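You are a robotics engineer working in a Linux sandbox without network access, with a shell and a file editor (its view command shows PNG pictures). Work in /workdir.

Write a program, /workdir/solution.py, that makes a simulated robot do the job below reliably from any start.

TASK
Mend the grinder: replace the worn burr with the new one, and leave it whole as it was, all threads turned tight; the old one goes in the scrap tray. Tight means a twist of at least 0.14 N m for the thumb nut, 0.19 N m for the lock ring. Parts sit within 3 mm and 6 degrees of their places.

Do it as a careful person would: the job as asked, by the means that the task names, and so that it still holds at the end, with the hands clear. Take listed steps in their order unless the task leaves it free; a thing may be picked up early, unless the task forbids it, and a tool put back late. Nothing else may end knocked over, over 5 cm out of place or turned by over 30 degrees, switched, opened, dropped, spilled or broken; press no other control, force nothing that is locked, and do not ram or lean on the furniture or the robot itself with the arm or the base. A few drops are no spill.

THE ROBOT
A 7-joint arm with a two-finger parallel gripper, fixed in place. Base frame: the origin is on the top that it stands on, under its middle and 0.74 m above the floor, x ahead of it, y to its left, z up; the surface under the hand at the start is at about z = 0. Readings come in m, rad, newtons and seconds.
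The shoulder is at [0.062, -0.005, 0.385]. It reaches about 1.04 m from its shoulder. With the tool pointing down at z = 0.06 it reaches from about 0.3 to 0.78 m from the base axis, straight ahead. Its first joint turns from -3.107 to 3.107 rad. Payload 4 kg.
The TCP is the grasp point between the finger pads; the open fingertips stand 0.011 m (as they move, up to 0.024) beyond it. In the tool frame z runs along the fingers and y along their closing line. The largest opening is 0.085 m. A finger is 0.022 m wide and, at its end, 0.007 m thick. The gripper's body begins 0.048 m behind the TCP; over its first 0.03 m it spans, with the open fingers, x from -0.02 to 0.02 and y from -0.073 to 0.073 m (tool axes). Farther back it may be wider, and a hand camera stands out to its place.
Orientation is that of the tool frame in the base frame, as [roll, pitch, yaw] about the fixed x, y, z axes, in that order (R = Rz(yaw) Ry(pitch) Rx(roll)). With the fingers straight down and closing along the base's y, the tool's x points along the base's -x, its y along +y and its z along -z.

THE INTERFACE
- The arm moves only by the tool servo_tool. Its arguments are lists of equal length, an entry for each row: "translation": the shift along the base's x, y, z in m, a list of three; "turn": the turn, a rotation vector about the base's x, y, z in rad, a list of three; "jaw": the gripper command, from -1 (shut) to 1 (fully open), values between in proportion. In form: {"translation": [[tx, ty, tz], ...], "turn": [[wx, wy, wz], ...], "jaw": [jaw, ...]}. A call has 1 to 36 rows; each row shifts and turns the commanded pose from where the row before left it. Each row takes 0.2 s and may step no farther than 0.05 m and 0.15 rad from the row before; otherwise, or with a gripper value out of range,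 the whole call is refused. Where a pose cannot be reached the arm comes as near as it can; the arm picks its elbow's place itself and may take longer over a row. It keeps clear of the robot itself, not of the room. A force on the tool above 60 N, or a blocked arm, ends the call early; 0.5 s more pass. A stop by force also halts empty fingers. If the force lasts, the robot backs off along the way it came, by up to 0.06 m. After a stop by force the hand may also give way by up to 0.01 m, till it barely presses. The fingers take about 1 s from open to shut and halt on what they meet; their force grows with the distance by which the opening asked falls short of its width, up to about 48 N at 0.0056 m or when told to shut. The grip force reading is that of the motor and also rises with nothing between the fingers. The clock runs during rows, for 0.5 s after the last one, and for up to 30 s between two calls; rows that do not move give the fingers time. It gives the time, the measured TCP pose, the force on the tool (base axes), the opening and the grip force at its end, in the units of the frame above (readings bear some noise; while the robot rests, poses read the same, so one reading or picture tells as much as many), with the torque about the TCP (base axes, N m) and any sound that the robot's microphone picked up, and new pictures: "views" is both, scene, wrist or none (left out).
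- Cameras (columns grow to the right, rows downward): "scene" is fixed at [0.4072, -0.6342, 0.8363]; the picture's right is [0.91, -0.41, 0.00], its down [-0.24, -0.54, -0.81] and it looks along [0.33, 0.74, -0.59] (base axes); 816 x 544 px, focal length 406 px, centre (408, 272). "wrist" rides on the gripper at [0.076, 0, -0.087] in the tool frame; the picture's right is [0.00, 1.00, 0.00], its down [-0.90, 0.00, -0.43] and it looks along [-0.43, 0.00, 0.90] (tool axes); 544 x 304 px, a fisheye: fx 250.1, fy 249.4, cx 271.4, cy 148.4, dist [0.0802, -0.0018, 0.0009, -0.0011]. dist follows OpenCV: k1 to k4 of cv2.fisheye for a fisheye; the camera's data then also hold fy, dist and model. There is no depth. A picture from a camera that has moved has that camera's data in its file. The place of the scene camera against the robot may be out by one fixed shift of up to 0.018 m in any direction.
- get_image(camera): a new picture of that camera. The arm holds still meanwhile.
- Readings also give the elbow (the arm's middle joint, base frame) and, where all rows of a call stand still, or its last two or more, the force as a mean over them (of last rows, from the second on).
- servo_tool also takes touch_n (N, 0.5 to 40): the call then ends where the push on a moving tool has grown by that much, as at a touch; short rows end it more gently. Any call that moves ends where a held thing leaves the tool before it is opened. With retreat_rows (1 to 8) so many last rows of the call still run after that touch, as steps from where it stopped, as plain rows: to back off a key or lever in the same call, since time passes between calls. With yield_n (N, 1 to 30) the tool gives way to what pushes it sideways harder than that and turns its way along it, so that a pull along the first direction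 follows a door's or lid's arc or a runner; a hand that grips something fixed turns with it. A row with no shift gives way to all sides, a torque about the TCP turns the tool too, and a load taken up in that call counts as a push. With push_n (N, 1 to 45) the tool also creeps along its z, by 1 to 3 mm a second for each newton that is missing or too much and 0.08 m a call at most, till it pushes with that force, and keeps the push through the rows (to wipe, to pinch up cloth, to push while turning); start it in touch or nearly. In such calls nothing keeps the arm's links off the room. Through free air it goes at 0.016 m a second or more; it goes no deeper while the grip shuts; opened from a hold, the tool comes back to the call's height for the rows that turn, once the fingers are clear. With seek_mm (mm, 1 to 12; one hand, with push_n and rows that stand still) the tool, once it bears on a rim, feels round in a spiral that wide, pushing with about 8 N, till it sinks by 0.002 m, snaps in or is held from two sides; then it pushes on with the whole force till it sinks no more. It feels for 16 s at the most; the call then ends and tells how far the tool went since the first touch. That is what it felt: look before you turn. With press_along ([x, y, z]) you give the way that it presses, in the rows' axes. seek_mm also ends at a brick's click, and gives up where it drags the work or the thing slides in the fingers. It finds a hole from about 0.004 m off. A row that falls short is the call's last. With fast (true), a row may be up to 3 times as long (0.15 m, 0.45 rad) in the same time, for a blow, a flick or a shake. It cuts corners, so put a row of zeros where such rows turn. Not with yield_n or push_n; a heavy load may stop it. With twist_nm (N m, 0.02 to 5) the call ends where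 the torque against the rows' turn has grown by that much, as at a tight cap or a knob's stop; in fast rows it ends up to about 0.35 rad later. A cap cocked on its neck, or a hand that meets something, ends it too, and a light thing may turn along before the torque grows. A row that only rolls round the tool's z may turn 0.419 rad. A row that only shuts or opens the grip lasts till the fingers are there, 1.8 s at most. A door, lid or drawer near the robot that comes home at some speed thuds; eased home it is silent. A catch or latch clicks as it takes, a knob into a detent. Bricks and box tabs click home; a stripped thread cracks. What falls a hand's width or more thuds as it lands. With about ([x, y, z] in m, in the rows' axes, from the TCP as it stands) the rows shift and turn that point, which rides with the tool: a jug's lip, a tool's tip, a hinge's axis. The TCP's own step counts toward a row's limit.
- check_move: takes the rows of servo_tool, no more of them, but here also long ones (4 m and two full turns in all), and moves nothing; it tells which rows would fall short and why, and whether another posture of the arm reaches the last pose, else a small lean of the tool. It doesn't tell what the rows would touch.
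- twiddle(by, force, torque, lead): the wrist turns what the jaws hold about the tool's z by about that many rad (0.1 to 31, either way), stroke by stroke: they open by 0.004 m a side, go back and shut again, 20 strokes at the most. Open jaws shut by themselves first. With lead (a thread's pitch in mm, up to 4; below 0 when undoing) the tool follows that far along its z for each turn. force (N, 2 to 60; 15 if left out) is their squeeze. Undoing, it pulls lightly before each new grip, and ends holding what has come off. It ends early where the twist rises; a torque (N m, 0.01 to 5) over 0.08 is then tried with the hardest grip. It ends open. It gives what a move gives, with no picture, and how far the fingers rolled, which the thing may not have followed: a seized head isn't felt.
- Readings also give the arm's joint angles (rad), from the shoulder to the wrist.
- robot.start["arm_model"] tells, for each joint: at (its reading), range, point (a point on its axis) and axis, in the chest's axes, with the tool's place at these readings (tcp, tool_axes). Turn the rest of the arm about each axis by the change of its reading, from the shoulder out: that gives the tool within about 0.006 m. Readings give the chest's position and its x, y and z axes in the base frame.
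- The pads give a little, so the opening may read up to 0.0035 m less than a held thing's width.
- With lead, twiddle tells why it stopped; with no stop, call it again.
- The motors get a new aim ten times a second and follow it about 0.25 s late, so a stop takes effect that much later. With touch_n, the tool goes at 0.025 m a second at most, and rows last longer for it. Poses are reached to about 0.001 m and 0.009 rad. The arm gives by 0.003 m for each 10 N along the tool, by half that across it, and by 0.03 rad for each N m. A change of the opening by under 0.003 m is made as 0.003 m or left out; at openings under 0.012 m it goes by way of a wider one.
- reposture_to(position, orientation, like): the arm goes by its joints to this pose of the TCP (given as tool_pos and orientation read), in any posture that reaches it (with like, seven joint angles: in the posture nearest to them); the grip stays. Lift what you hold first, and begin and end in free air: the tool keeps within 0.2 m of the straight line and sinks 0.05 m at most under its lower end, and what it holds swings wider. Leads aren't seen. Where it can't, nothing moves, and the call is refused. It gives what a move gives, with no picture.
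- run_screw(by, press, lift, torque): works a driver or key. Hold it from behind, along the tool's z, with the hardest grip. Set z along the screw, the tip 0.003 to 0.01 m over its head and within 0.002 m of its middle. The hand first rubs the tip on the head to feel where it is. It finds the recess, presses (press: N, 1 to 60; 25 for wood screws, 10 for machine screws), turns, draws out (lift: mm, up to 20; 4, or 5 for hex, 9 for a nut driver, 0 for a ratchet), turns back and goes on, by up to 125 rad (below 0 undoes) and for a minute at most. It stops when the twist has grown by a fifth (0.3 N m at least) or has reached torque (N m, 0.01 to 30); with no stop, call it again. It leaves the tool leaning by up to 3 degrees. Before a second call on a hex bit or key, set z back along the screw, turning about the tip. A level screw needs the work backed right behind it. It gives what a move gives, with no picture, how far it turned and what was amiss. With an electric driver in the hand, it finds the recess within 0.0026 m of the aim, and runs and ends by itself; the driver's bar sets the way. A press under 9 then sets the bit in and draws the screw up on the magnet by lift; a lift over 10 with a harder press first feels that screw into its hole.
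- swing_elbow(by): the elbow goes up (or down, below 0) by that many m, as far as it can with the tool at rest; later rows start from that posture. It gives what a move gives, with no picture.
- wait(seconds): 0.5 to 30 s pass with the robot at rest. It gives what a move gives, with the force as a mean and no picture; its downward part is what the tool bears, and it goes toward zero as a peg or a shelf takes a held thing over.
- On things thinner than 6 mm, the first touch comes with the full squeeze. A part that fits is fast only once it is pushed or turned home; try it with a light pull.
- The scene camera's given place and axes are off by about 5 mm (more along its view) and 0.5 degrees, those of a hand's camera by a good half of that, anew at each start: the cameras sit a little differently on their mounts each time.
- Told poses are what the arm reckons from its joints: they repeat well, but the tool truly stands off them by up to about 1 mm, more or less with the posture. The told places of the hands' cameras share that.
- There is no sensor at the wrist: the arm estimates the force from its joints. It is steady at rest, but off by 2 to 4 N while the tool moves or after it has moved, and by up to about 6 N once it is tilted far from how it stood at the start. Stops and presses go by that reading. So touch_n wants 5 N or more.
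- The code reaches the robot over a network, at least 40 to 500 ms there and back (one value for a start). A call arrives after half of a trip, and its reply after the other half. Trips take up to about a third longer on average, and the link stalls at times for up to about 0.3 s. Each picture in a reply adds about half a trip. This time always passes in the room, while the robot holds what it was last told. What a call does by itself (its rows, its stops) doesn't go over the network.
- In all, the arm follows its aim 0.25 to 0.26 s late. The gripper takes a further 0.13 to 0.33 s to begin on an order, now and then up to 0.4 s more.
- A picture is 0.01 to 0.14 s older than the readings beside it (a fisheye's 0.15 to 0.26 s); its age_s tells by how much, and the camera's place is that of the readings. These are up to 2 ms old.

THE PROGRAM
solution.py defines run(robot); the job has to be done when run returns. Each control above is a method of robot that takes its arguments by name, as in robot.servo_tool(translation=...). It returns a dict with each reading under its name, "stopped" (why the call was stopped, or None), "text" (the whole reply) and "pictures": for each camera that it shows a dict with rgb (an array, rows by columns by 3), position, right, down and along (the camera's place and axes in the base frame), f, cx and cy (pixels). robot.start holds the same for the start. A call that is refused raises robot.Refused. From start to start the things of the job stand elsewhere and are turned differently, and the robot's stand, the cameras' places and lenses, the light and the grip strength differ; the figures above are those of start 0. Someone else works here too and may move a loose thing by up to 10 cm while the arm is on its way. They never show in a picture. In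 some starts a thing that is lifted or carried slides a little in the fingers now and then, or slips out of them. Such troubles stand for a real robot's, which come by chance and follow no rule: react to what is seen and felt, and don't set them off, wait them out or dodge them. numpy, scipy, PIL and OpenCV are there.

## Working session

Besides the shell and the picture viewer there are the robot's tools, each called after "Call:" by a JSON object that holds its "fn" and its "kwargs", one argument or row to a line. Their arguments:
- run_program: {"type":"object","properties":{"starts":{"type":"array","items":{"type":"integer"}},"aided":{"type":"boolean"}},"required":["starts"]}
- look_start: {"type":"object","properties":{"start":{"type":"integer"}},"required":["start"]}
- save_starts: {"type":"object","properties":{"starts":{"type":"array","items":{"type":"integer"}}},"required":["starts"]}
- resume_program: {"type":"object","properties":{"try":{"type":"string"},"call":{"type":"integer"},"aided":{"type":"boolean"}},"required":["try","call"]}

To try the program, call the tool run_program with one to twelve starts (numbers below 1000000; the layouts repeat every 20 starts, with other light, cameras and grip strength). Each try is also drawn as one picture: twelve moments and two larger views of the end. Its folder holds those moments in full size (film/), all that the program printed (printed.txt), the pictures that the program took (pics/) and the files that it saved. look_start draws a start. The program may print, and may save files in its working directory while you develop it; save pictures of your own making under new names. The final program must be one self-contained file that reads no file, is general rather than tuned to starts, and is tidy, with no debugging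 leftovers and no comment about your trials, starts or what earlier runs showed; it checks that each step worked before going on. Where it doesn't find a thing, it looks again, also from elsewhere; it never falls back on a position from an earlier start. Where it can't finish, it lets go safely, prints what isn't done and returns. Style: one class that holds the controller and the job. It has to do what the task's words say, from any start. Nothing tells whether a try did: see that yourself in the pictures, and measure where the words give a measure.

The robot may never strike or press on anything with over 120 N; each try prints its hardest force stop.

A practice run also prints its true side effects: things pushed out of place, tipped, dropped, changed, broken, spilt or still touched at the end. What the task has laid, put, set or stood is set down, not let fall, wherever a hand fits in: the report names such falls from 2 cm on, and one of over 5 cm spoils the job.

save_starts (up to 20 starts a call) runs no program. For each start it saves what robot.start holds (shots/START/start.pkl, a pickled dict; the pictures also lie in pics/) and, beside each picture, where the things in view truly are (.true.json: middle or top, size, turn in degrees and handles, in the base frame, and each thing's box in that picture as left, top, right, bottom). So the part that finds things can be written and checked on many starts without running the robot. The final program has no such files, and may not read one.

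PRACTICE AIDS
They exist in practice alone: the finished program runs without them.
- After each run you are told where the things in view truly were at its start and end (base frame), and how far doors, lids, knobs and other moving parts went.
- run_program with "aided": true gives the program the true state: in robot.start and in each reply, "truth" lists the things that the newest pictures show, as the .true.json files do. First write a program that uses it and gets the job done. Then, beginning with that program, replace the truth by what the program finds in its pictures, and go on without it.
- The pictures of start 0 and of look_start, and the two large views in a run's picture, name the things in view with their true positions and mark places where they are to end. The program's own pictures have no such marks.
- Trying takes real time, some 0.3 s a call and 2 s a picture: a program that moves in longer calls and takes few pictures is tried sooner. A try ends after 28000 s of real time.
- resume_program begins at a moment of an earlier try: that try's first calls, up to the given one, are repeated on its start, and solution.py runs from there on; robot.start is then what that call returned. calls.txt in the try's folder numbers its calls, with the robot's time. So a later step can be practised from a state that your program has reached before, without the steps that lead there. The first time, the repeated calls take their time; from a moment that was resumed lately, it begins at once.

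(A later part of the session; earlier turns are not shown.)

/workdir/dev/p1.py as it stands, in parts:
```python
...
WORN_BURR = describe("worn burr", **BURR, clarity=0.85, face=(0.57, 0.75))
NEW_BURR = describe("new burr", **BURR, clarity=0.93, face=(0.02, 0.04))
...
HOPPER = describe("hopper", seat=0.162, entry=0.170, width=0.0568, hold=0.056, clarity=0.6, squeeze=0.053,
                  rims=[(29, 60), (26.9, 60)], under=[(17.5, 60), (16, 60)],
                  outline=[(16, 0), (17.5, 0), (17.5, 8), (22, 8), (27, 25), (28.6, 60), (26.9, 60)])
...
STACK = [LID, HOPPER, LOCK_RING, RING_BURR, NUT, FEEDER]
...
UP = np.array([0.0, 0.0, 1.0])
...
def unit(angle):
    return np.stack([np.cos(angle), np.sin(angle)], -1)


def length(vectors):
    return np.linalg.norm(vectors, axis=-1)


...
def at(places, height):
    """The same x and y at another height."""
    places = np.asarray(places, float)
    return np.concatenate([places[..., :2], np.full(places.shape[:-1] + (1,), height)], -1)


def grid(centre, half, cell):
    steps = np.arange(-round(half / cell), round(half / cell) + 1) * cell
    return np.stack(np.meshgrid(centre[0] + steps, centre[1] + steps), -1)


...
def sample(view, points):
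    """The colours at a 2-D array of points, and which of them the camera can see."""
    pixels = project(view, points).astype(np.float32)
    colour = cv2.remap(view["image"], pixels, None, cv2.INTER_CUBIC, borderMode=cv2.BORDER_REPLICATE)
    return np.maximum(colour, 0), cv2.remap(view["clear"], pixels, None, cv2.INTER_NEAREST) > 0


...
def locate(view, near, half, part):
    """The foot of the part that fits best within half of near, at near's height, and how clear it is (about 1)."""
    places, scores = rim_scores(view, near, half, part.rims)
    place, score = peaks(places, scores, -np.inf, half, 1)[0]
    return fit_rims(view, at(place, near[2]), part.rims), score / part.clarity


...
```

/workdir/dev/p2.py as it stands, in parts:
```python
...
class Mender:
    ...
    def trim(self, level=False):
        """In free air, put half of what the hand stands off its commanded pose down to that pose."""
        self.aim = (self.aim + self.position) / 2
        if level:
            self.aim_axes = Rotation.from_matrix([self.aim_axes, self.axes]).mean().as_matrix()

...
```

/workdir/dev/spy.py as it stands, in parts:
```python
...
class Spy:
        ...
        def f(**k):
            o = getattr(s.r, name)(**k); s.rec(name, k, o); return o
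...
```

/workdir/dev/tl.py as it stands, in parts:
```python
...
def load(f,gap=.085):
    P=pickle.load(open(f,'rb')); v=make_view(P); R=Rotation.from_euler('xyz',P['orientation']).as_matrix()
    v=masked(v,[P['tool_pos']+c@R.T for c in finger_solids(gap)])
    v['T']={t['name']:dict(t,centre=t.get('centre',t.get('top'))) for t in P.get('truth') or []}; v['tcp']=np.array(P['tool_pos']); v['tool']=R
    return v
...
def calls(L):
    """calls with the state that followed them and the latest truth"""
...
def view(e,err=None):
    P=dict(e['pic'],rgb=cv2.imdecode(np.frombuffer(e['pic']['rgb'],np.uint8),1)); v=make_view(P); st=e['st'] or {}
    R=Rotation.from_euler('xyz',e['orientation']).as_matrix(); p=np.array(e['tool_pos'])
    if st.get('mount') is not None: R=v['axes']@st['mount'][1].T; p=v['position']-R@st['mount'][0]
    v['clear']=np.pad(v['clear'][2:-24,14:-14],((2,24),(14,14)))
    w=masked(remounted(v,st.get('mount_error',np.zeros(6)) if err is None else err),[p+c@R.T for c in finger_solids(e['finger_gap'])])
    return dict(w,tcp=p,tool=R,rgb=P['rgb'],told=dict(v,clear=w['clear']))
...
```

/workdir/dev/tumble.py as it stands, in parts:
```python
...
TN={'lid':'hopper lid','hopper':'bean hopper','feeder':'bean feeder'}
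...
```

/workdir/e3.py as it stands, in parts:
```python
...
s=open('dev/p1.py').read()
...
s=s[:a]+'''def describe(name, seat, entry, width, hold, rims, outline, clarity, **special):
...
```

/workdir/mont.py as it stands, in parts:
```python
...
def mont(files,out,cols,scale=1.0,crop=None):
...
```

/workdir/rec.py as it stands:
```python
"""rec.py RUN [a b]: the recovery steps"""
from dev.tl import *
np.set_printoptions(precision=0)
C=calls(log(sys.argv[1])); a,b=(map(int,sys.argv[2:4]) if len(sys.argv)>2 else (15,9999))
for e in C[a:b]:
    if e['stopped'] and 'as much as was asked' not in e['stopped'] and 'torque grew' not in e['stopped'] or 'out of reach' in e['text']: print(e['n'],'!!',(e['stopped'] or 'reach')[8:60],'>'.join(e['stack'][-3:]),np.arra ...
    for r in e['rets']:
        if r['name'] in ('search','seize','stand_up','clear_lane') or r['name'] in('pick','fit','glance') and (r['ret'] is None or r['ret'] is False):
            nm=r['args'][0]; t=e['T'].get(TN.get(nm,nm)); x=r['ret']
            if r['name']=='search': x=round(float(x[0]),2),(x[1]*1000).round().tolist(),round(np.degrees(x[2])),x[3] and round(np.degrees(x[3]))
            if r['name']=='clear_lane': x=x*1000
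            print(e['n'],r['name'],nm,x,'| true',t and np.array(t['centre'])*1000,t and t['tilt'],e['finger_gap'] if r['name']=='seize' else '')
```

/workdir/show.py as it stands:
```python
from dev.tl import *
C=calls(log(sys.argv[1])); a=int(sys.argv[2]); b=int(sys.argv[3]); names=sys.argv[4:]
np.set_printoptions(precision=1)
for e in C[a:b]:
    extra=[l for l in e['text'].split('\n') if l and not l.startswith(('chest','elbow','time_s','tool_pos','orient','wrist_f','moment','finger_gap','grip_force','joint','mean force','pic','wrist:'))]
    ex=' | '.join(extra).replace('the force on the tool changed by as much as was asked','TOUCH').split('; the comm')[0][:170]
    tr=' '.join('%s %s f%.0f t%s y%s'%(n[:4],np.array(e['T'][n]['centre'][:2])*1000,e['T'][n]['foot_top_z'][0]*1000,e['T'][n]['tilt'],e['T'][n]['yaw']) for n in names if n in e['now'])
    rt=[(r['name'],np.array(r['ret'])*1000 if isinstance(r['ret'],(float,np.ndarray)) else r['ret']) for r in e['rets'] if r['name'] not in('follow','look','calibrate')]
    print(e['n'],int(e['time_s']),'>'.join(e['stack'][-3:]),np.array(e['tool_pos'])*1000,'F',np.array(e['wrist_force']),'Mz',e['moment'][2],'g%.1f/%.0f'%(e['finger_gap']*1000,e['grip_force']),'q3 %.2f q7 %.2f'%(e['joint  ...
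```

```bash
cd /workdir && sed -i "s/'twist' not in e\['stopped'\]/'torque grew' not in e['stopped']/" diag.py rec.py; python3 show.py 026_start200 556 585 'bean hopper' | cut -c1-190 | sed 's/q3.*q7 [-0-9.]*//'; echo; python3 show.py 026_start209 166 177 'thumb nut' | cut -c1-230| sed 's/q3.*q7 [-0-9.]*//'
```

```text
556 1028 fit>screw_down>tighten [390.1 120.9 171.6] F [1.6 0.1 0.6] Mz 0.49 g59.7/19  bean [579.  97.] f0 t0 y9.0  
557 1029 screw_down>tighten>set_jaw [390.1 120.9 171.6] F [ 0.6  1.2 -0.5] Mz 0.24 g69.9/0  bean [579.  97.] f0 t0 y9.0  
558 1030 screw_down>tighten>set_jaw [390.1 120.9 171.7] F [ 0.3  1.  -0.3] Mz 0.23 g59.7/20  bean [579.  97.] f0 t0 y9.0  
559 1031 fit>screw_down>tighten [389.6 119.8 171.9] F [-0.8 -1.5  1.2] Mz 0.43 g59.3/20  bean [579.  97.] f0 t0 y9.0  
560 1032 screw_down>tighten>set_jaw [390.  120.9 171.9] F [ 0.7  1.9 -0.1] Mz 0.04 g69.5/0  bean [579.  97.] f0 t0 y9.0  tighten=True screw_down=True
561 1034 fit>release>set_jaw [389.9 120.9 171.8] F [0.5 1.9 0. ] Mz 0.05 g84.7/0  bean [579.  97.] f0 t0 y9.0  
562 1035 fit>release>shift [389.5 121.  201.5] F [-0.4  0.8 -0.4] Mz -0.01 g84.7/0  bean [579.  97.] f0 t0 y9.0  foot_height=135.3312445801975 fit=True
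563 1037 perch>travel>rise [389.5 120.4 330. ] F [ 0.7  0.4 -0.4] Mz 0.04 g84.7/0  bean [579.  97.] f0 t0 y9.0  
564 1039 glance>perch>travel [578.8  95.2 329.9] F [-0.2  0.3 -0.7] Mz 0.05 g84.7/0  bean [579.  97.] f0 t0 y9.0  
565 1041 glance>perch>travel [578.3  96.  169.6] F [0.2 1.1 0.9] Mz 0.08 g84.7/0  bean [579.  97.] f0 t0 y9.0  spot=[578.6  96.3   0. ] glance=[578.6  96.3   0. ] find=[578.6 
566 1042 retrieve>pick>feel_to [578.4  96.  169.9] F [0.1 1.2 0.7] Mz 0.08 g84.7/0  bean [579.  97.] f0 t0 y9.0  
567 1046 retrieve>pick>feel_to [578.4  97.1  86. ] F [0.7 1.1 0.6] Mz 0.04 g84.7/0  bean [579.  97.] f0 t0 y9.0  
568 1047 retrieve>pick>feel_to [578.5  97.1  86.2] F [0.6 1.1 0.6] Mz 0.04 g84.7/0  bean [579.  97.] f0 t0 y9.0  
569 1050 retrieve>pick>feel_to [578.6  97.3  56.2] F [0.2 1.2 0. ] Mz 0.06 g84.7/0  bean [579.  97.] f0 t0 y9.0  
570 1052 pick>close_on>set_jaw [578.6  97.4  56.2] F [0.1 1.3 0.3] Mz 0.06 g57.4/20  bean [579.  97.] f0 t0 y9.0  close_on=True
571 1053 retrieve>pick>shift [578.7  96.9  85.8] F [ 0.6  1.  -0.3] Mz 0.07 g57.4/19  bean [579.  97.] f30 t0 y9.0  pick=True retrieve=True
572 1055 over_grinder>travel>rise [578.5  96.9 272.7] F [ 0.4  0.4 -0.8] Mz -0.01 g56.6/19  bean [578.  96.] f209 t1 y11.0  
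573 1058 fit>over_grinder>travel [390.2 119.6 271.9] F [-0.1  0.7 -1.2] Mz 0.05 g56.6/19  bean [390. 120.] f208 t1 y-1.0  follow_slide=None
574 1060 deliver>fit>insert [390.2 120.2 254.1] F [-0.1  1.   0.3] Mz 0.08 g56.6/20  bean [390. 120.] f190 t1 y-1.0  follow_slide=None
575 1061 fit>insert>ease_down [387.8 119.9 255.2] F [1.2 0.4 0.3] Mz 0.11 g56.6/19  bean [387. 120.] f192 t1 y-1.0  
576 1063 fit>insert>ease_down [387.9 120.  238.9] F [0.9 1.3 0.4] Mz 0.06 g56.6/19  bean [388. 120.] f175 t1 y-1.0  follow_slide=None
577 1065 fit>insert>ease_down [388.3 119.7 236.6] F [0.1 0.3 0.4] Mz 0.16 g56.6/20  bean [388. 120.] f173 t1 y-1.0  follow_slide=None
578 1066 fit>insert>ease_down [387.4 120.2 235.6] F [0.2 0.5 0.2] Mz -0.02 g56.6/19  bean [387. 120.] f172 t1 y-1.0  follow_slide=None
579 1068 fit>insert>ease_down [388.1 120.3 233.2] F [0.1 1.8 0. ] Mz 0.08 g56.6/18  bean [388. 120.] f170 t1 y-1.0  follow_slide=None
580 1070 fit>insert>ease_down [388.6 120.3 232.7] F [-0.1  1.1  4. ] Mz 0.17 g56.6/19  bean [388. 120.] f169 t1 y-1.0  follow_slide=None
581 1072 insert>lower>shift [389.  120.  232.3] F [0.2 0.6 1.2] Mz 0.21 g56.6/19  bean [388. 120.] f169 t2 y-1.0 stopped in row 5: TOUCH 
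582 1073 fit>insert>look [387.9 120.3 232.8] F [0.7 0.3 0.2] Mz 0.14 g56.6/19  bean [387. 120.] f169 t2 y-1.0  foot_height=172.07668614393992
583 1074 fit>insert>shift [388.1 120.3 238.5] F [-0.3  1.2 -1.5] Mz 0.06 g56.6/19  bean [387. 120.] f175 t2 y-1.0  
584 1075 deliver>fit>insert [388.3 120.1 255.2] F [-0.2  0.8  0. ] Mz -0.01 g56.6/20  bean [387. 120.] f191 t2 y-1.0  follow_slide=None

166 331 take_off>unscrew>stroke [542.5 157.1 198.8] F [ 0.9 -3.3  0.7] Mz 0.1 g32.4/0  thum [540. 170.] f173 t0 y149.0  
167 334 take_off>unscrew>stroke [542.8 156.9 199.2] F [ 4.3 -1.6  1. ] Mz 0.14 g32.4/0  thum [540. 170.] f173 t0 y10.0  foot_height=172.741211858588
168 335 unscrew>stroke>set_jaw [547.1 160.6 199.4] F [9.4 2.  1.7] Mz 0.01 g21.2/40  thum [540. 170.] f173 t0 y10.0  
169 338 take_off>unscrew>stroke [540.  177.3 200.5] F [ 0.3 24.3  0.5] Mz 0.15 g21.2/40  thum [540. 170.] f173 t0 y148.0  
170 340 unscrew>stroke>set_jaw [539.9 177.5 200.4] F [ 1.5 -1.7 -0.6] Mz 0.17 g32.4/0  thum [540. 170.] f173 t0 y148.0  
171 340 take_off>unscrew>stroke [543.3 153.  198.6] F [ 1.6 -3.3  0.6] Mz 0.11 g32.4/0  thum [540. 170.] f173 t0 y148.0  
172 343 take_off>unscrew>stroke [544.3 154.3 199.4] F [3.8 0.1 0.9] Mz 0.14 g32.8/2  thum [540. 170.] f173 t0 y-25.0  foot_height=172.656262585788
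173 345 unscrew>stroke>set_jaw [547.7 147.4 200. ] F [ 0.9 -3.2  0.4] Mz 0.18 g0.0/32  thum [540. 170.] f172 t0 y-140.0 stopped in row 1: the held thing left the tool 
174 346 unscrew>stroke>set_jaw [547.7 147.8 200. ] F [ 0.5 -2.8  0.2] Mz 0.18 g32.8/0  thum [540. 170.] f172 t0 y-134.0  
175 347 take_off>unscrew>stroke [540.4 169.4 200.3] F [ 2.6 -3.1  0.3] Mz 0.14 g32.8/0  thum [540. 170.] f172 t0 y-134.0  
176 348 take_off>unscrew>stroke [540.4 169.6 200.2] F [ 2.3 -3.2 -0.3] Mz 0.12 g32.8/0  thum [540. 170.] f172 t0 y-134.0  foot_height=172.29567472229309
```

```bash
cd /workdir; python3 - <<'E'
from dev.tl import *
C=calls(log('026_start209'))
for e in C[118:178]:
    if e['stack'][-1]!='set_jaw': print(e['n'],e['stack'][-1],np.array(e['tool_pos'])*1000,np.array(e['joint angles']),np.array(e['orientation']),np.sum(e['args']['translation'],0)*1000,len(e['args']['turn']))
E
```

```text
119 stroke [540.  169.7 195.7] [ 0.2   0.71 -0.22  1.58  0.19  0.87  1.05] [3.14 0.   1.54] [0. 0. 0.] 10
121 stroke [540.7 169.  194.9] [ 0.2   0.71 -0.22  1.57  0.18  0.89  1.05] [-3.14  0.    1.54] [ 0.3 -0.2  0.2] 1
122 stroke [540.6 169.4 195.4] [ 0.59  0.72  0.41  1.59 -0.34  0.9  -0.93] [-3.14 -0.01 -0.87] [0. 0. 0.] 13
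124 stroke [539.9 170.  195.9] [ 0.2   0.71 -0.23  1.57  0.2   0.88  1.04] [3.14 0.   1.54] [0. 0. 0.] 10
126 stroke [540.8 169.  195.6] [ 0.19  0.72 -0.23  1.56  0.19  0.89  1.04] [-3.13  0.    1.53] [ 0.4 -0.3  0.5] 1
127 stroke [541.1 169.3 195.3] [ 0.58  0.72  0.4   1.59 -0.33  0.9  -0.94] [-3.14 -0.01 -0.87] [0. 0. 0.] 13
129 stroke [540.1 170.5 195.9] [ 0.19  0.71 -0.24  1.57  0.2   0.88  1.03] [-3.14 -0.    1.53] [0. 0. 0.] 10
131 stroke [541.  169.4 196.8] [ 0.19  0.71 -0.24  1.57  0.2   0.88  1.03] [-3.14 -0.    1.53] [-0.2  0.   0.9] 1
132 stroke [541.1 169.3 196.8] [ 0.59  0.71  0.41  1.59 -0.34  0.91 -0.93] [-3.14 -0.01 -0.87] [0. 0. 0.] 12
134 stroke [540.1 170.6 197.2] [ 0.18  0.71 -0.26  1.57  0.21  0.89  1.03] [ 3.14 -0.    1.54] [0. 0. 0.] 10
136 stroke [541.2 168.2 197.3] [ 0.18  0.71 -0.26  1.57  0.21  0.88  1.03] [-3.14 -0.01  1.53] [ 0.2 -0.6  0.1] 1
137 stroke [540.7 168.2 196.3] [ 0.56  0.71  0.38  1.59 -0.32  0.9  -0.94] [-3.14  0.   -0.87] [0. 0. 0.] 12
139 stroke [539.9 171.  197.1] [ 0.18  0.71 -0.26  1.57  0.22  0.89  1.02] [ 3.14 -0.    1.54] [0. 0. 0.] 11
141 stroke [541.7 167.4 196.9] [ 0.17  0.71 -0.26  1.57  0.22  0.89  1.02] [-3.14 -0.    1.53] [ 0.3 -0.8  0.4] 1
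142 stroke [540.8 168.  197.6] [ 0.56  0.7   0.37  1.59 -0.31  0.9  -0.94] [-3.13  0.   -0.87] [0. 0. 0.] 12
144 stroke [540.3 171.  198. ] [ 0.17  0.72 -0.26  1.56  0.21  0.89  1.02] [-3.14 -0.01  1.53] [0. 0. 0.] 10
146 stroke [541.3 166.6 197.8] [ 0.17  0.72 -0.26  1.56  0.22  0.9   1.02] [-3.14  0.    1.53] [ 0.2 -0.8  0.3] 1
147 stroke [541.7 166.6 197.3] [ 0.55  0.71  0.37  1.58 -0.31  0.91 -0.94] [-3.14  0.01 -0.87] [0. 0. 0.] 12
149 stroke [540.3 172.5 197.9] [ 0.18  0.71 -0.26  1.57  0.22  0.89  1.02] [-3.14 -0.    1.54] [0. 0. 0.] 10
151 stroke [541.4 164.6 198.5] [ 0.17  0.71 -0.26  1.57  0.22  0.89  1.01] [3.14 0.01 1.52] [ 0.2 -1.6  0.6] 1
152 stroke [542.2 165.3 197.5] [ 0.55  0.71  0.36  1.59 -0.3   0.9  -0.94] [-3.14  0.01 -0.87] [0. 0. 0.] 12
154 stroke [540.1 173.5 198.3] [ 0.18  0.71 -0.27  1.57  0.22  0.89  1.01] [ 3.14 -0.01  1.53] [0. 0. 0.] 11
156 stroke [541.9 162.8 199.1] [ 0.17  0.71 -0.26  1.57  0.23  0.89  1.  ] [3.14 0.01 1.52] [ 0.3 -2.1  0.7] 1
157 stroke [541.9 163.1 198.6] [ 0.54  0.7   0.36  1.59 -0.3   0.91 -0.94] [-3.14  0.01 -0.87] [0. 0. 0.] 12
159 stroke [540.2 174.9 199.5] [ 0.17  0.71 -0.27  1.57  0.22  0.89  1.02] [-3.14 -0.01  1.54] [0. 0. 0.] 11
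161 stroke [542.3 160.  199.2] [ 0.17  0.71 -0.26  1.57  0.23  0.9   1.01] [3.14 0.01 1.52] [ 0.2 -2.8  0.3] 1
162 stroke [542.5 159.9 198.9] [ 0.53  0.7   0.35  1.58 -0.3   0.91 -0.93] [-3.14  0.02 -0.87] [0. 0. 0.] 12
164 stroke [540.  175.5 200.6] [ 0.17  0.71 -0.28  1.57  0.22  0.89  1.02] [ 3.14 -0.01  1.55] [0. 0. 0.] 11
166 stroke [542.5 157.1 198.8] [ 0.16  0.71 -0.26  1.56  0.24  0.9   1.01] [-3.14  0.02  1.52] [ 0.3 -3.1 -0.2] 1
167 stroke [542.8 156.9 199.2] [ 0.52  0.7   0.35  1.59 -0.3   0.91 -0.93] [-3.14  0.01 -0.88] [0. 0. 0.] 12
169 stroke [540.  177.3 200.5] [ 0.18  0.71 -0.28  1.56  0.22  0.9   1.01] [-3.14 -0.01  1.54] [0. 0. 0.] 10
171 stroke [543.3 153.  198.6] [ 0.16  0.71 -0.25  1.56  0.24  0.91  1.01] [-3.14  0.03  1.52] [ 0.3 -4.1 -0.3] 1
172 stroke [544.3 154.3 199.4] [ 0.5   0.7   0.35  1.59 -0.31  0.91 -0.92] [-3.13  0.02 -0.88] [0. 0. 0.] 12
175 stroke [540.4 169.4 200.3] [ 0.55  0.7   0.35  1.58 -0.29  0.92 -0.94] [ 3.14  0.   -0.84] [-7.2 21.8  0.3] 1
176 stroke [540.4 169.6 200.2] [ 0.55  0.7   0.35  1.58 -0.29  0.92 -0.96] [ 3.14  0.01 -0.86] [0. 0. 0.] 3
```

```bash
cd /workdir
cat > t15.py <<'E'
from dev.tl import *
P={p.name:p for p in STACK+[NEW_BURR,WORN_BURR]}; R={}; M=[]
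for run in sys.argv[1:]:
    C=calls(log(run)); off=[length(np.array(e['tool_pos'][:2])-e['st']['axis'])*1000 for e in C if e['stack'][-1:]==['stroke'] and 'pic' in e]
    M.append('%s:%.1f'%(run[2:3]+run[9:],max(off+[0])))
    for e in C:
        for r in e['rets']:
            if r['name']=='close_on' and r['ret']:
                p=P[r['args'][0]]; t=e['now'].get(TN.get(p.name,p.name)); s=r['state']
                if not t: continue
                x=s['axes'][:,0]; true=at(t['centre'],t['foot_top_z'][0]); prior=r['args'][1]
                sv=next(q for f in C for q in f['rets'] if q['name']=='survey'); b=at(s['axis']-np.array(C[8]['T']['hopper lid']['centre'][:2]),0)
                R.setdefault((p.name,e['stack'][-3]),[]).append([1000*(s['position']+s['axes']@s['grasp']-true-b)@x,1000*(prior-true-b)@x])
print(*M)
for k in sorted(R):
    a=np.array(R[k]); print(k,len(a),'fit mean %.2f sd %.2f max %.1f | prior mean %.2f sd %.2f max %.1f | diff'%(a[:,0].mean(),a[:,0].std(),abs(a[:,0]).max(),a[:,1].mean(),a[:,1].std(),abs(a[:,1]).max()),np.sort(np.abs(a[:,0]-a[:,1]))[-4:])
E
python3 t15.py $(ls runs | grep -E '^0(19|20|26)_start[0-9]+$')
```

```text
921:1.8 923:1.1 924:2.1 925:1.1 926:1.0 929:1.3 930:1.7 931:1.3 932:1.2 934:1.5 935:1.2 936:1.1 023:1.9 034:1.0 036:6.0 037:1.2 038:1.5 040:1.4 042:1.7 047:0.0 048:1.5 050:1.5 053:1.3 059:1.5 6200:1.3 6201:1.5 6202:1.5 6203:1.5 6204:1.9 6205:1.5 6206:1.6 6207:1.6 6208:1.5 6209:15.0 6210:1.7 6211:1.4
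('feeder', 'pick') 33 fit mean 0.03 sd 0.49 max 0.9 | prior mean 0.01 sd 0.51 max 1.0 | diff [0.21 0.38 0.53 0.57]
('feeder', 'take_off') 34 fit mean -0.06 sd 0.26 max 1.4 | prior mean -0.06 sd 0.26 max 1.4 | diff [0. 0. 0. 0.]
('hopper', 'pick') 32 fit mean 0.28 sd 0.87 max 2.9 | prior mean 0.06 sd 0.74 max 1.8 | diff [1.49 1.61 1.7  1.75]
('hopper', 'take_off') 35 fit mean -0.20 sd 0.69 max 1.7 | prior mean -0.04 sd 0.17 max 0.7 | diff [1.53 1.55 1.67 1.73]
('lid', 'pick') 30 fit mean -0.00 sd 0.46 max 1.4 | prior mean 0.02 sd 0.51 max 1.5 | diff [0.21 0.21 0.27 0.66]
('lid', 'take_off') 36 fit mean -0.02 sd 0.36 max 0.9 | prior mean 0.00 sd 0.21 max 1.0 | diff [0.59 0.76 0.86 1.2 ]
('lock ring', 'pick') 32 fit mean 0.08 sd 0.45 max 1.0 | prior mean 0.09 sd 0.51 max 1.1 | diff [0.25 0.43 0.52 0.65]
('lock ring', 'take_off') 35 fit mean 0.33 sd 0.62 max 2.1 | prior mean -0.09 sd 0.47 max 1.0 | diff [1.   1.13 1.2  1.84]
('new burr', 'on_grinder') 1 fit mean -1.41 sd 0.00 max 1.4 | prior mean -1.41 sd 0.00 max 1.4 | diff [0.]
('new burr', 'pick') 41 fit mean 0.04 sd 0.42 max 0.8 | prior mean -0.02 sd 0.46 max 1.3 | diff [0.33 0.39 0.41 0.78]
('ring burr', 'pick') 35 fit mean 0.01 sd 0.50 max 1.6 | prior mean -0.10 sd 0.54 max 1.6 | diff [0.3  0.31 0.33 0.34]
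('ring burr', 'take_off') 36 fit mean -0.13 sd 0.40 max 0.9 | prior mean -0.05 sd 0.17 max 0.7 | diff [0.71 0.77 0.81 1.12]
('thumb nut', 'pick') 36 fit mean -0.02 sd 0.48 max 1.5 | prior mean -0.08 sd 0.49 max 1.5 | diff [0.17 0.2  0.21 0.23]
('thumb nut', 'take_off') 35 fit mean 0.24 sd 0.41 max 1.1 | prior mean 0.02 sd 0.65 max 1.3 | diff [1.12 1.12 1.16 1.56]
('worn burr', 'take_off') 39 fit mean 0.02 sd 0.23 max 1.2 | prior mean -0.01 sd 0.14 max 0.7 | diff [0.   0.   0.   1.15]
```

```bash
cd /workdir && cat > t16.py <<'E'
from dev.tl import *
D=[]
for run in sys.argv[1:]:
    C=calls(log(run))
    for e in C:
        t=e['now'].get('bean hopper')
        if t and 'pic' in e and e['st'] and t['tilt']<3 and length(np.array(t['centre'][:2])-e['tool_pos'][:2])<.01 and e['tool_pos'][2]-t['foot_top_z'][0]<.095 and e['n']>30 and (e['stack'][-1]!='ease_down' or e['n']%3==0) and e['T']['hopper lid']['centre'][2]<.1:
            v=view(e); v.pop('told'); v['image']=v.pop('rgb'); b=at(e['st']['axis']-np.array(C[8]['T']['hopper lid']['centre'][:2]),0)
            D.append((run,e['n'],e['stack'][-2],v,at(t['centre'],t['foot_top_z'][0])+b))
pickle.dump(D,open('v/hop.pkl','wb')); print(len(D))
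E
python3 t16.py $(ls runs | grep -E '^0(19|20|26)_start[0-9]+$'); cat > t17.py <<'E'
from dev.tl import *
D=pickle.load(open('v/hop.pkl','rb')); out=[]
for run,n,st,v,f in D:
    v['image']=np.float32(v['image']); foot,s=locate(v,f,.003,HOPPER); out.append((1000*(foot-f)@v['tool'][:,0],s,foot))
e=np.array([o[0] for o in out]); print(np.histogram(e,np.arange(-3,3.6,.5))[0]); L=[]; seen=set()
for i in np.argsort(-abs(e)):
    run,n,st,v,f=D[i]
    if run in seen: continue
    seen.add(run); g=grid((0,0),.04,.0002); pts=f+UP*.06-g[...,1:]*v['tool'][:,0]+g[...,:1]*v['tool'][:,1]; im=u8(sample(v,pts)[0]*1.3).copy()
    for r in (.029,.0269):
        for a in np.arange(0,6.28,.26): cv2.circle(im,tuple(np.int32(200+r/.0002*unit(a))),1,(0,255,0),-1)
    cv2.putText(im,f'{run} {n} {st} {e[i]:.1f} {out[i][1]:.2f}',(3,12),0,.45,(0,255,255)); L.append(im)
    if len(L)==8: break
mont(L,'v/a.png',4)
E
python3 t17.py
```

```text
435
[  4   1  11  22  72 149 105  40  10  15   4   2   0]
```

View /workdir/v/a.png

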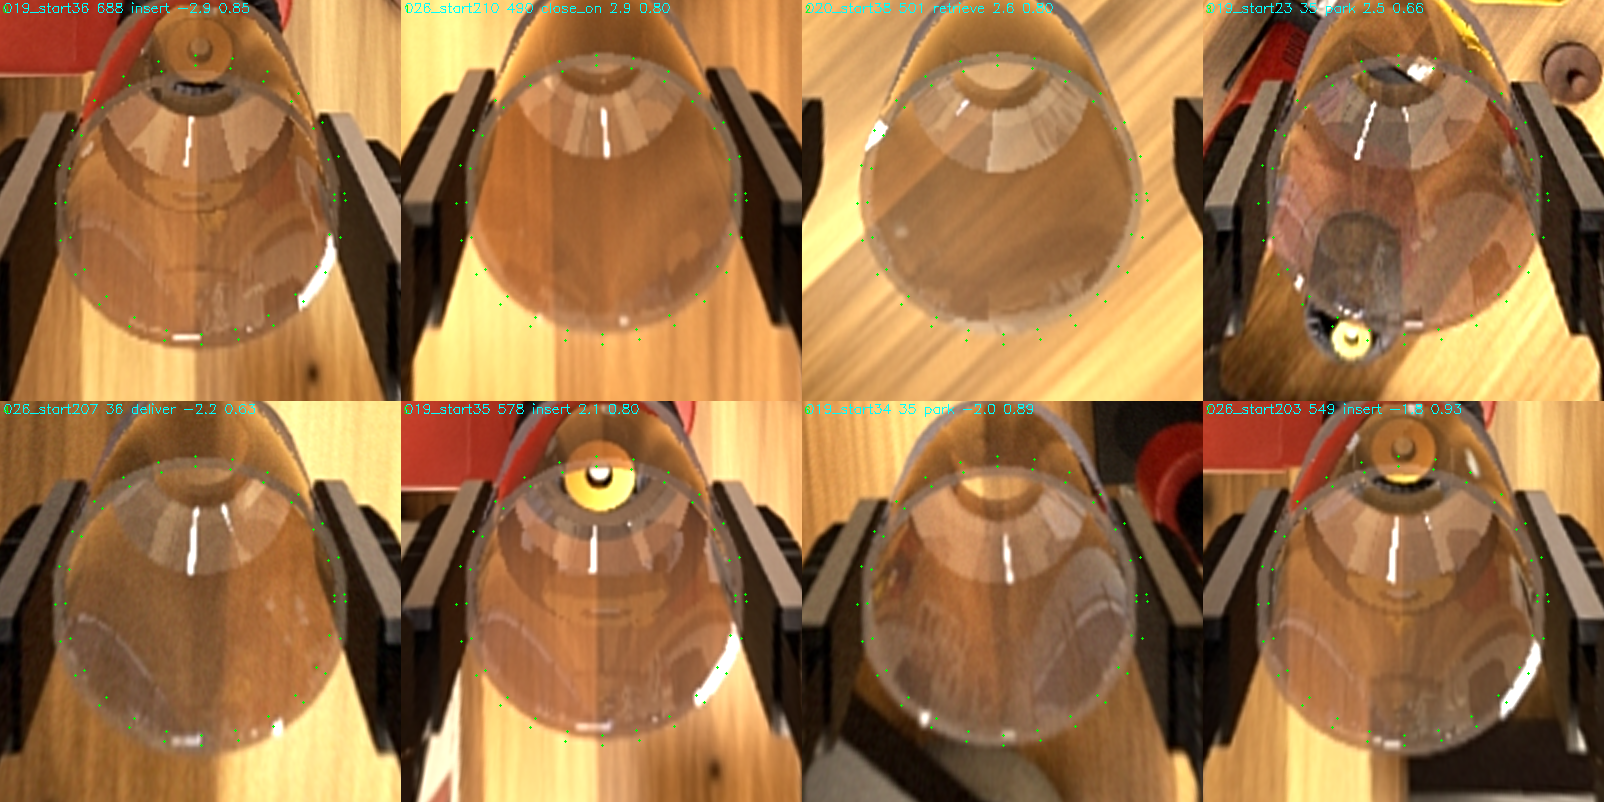

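```bash
cd /workdir && cat > t18.py <<'E'
from dev.tl import *
from multiprocessing import Pool
cv2.setNumThreads(1)
D=[d for d in pickle.load(open('v/hop.pkl','rb')) if d[2] in('close_on','retrieve','pick')]
D+=[(r,n,'far',v,f) for r,n,nm,v,f in pickle.load(open('v/spots.pkl','rb')) if nm=='hopper' and v['tcp'][2]>.15]
for d in D: d[3]['image']=np.float32(d[3]['image'])
far=np.array([d[2]=='far' for d in D])
def ev(rims):
    p=SimpleNamespace(rims=np.array(rims)/1000,clarity=1); o=[]
    for run,n,st,v,f in D:
        foot,s=locate(v,f,.003,p); o.append((1000*(foot-f)@v['tool'][:,0],s))
    o=np.array(o); a=o[~far]; return f'{rims} err {a[:,0].mean():.2f} sd {a[:,0].std():.2f} >1.3: {(abs(a[:,0]-a[:,0].mean())>1.3).sum()}/{len(a)} score {a[:,1].mean():.2f} min {a[:,1].min():.2f} far {o[far,1].mean():.2f} min {o[far,1].min():.2f}'
R=[[(29,60),(26.9,60)]]+[[(a,60),(b,60)] for a,b in((28.6,26.9),(28.6,26.4),(28.2,26.6),(28.2,26.1),(27.9,26.2))]+[[(a,60)] for a in (27.8,28.2,28.6,29)]
print('\n'.join(Pool(2).map(ev,R,1)))
E
python3 t18.py
```

```text
[(29, 60), (26.9, 60)] err 0.03 sd 0.77 >1.3: 12/131 score 0.54 min 0.29 far 0.73 min 0.62
[(28.6, 60), (26.9, 60)] err -0.07 sd 0.64 >1.3: 4/131 score 0.54 min 0.31 far 0.73 min 0.62
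[(28.6, 60), (26.4, 60)] err -0.05 sd 0.69 >1.3: 5/131 score 0.55 min 0.30 far 0.71 min 0.62
[(28.2, 60), (26.6, 60)] err -0.01 sd 0.57 >1.3: 2/131 score 0.52 min 0.28 far 0.72 min 0.61
[(28.2, 60), (26.1, 60)] err 0.04 sd 0.59 >1.3: 3/131 score 0.51 min 0.27 far 0.69 min 0.59
[(27.9, 60), (26.2, 60)] err 0.19 sd 0.66 >1.3: 7/131 score 0.49 min 0.23 far 0.69 min 0.59
[(27.8, 60)] err -0.13 sd 1.03 >1.3: 32/131 score 0.60 min 0.34 far 0.77 min 0.65
[(28.2, 60)] err -0.11 sd 0.86 >1.3: 18/131 score 0.63 min 0.42 far 0.79 min 0.66
[(28.6, 60)] err -0.12 sd 0.68 >1.3: 8/131 score 0.68 min 0.48 far 0.80 min 0.67
[(29, 60)] err -0.09 sd 0.68 >1.3: 6/131 score 0.65 min 0.38 far 0.79 min 0.66
```

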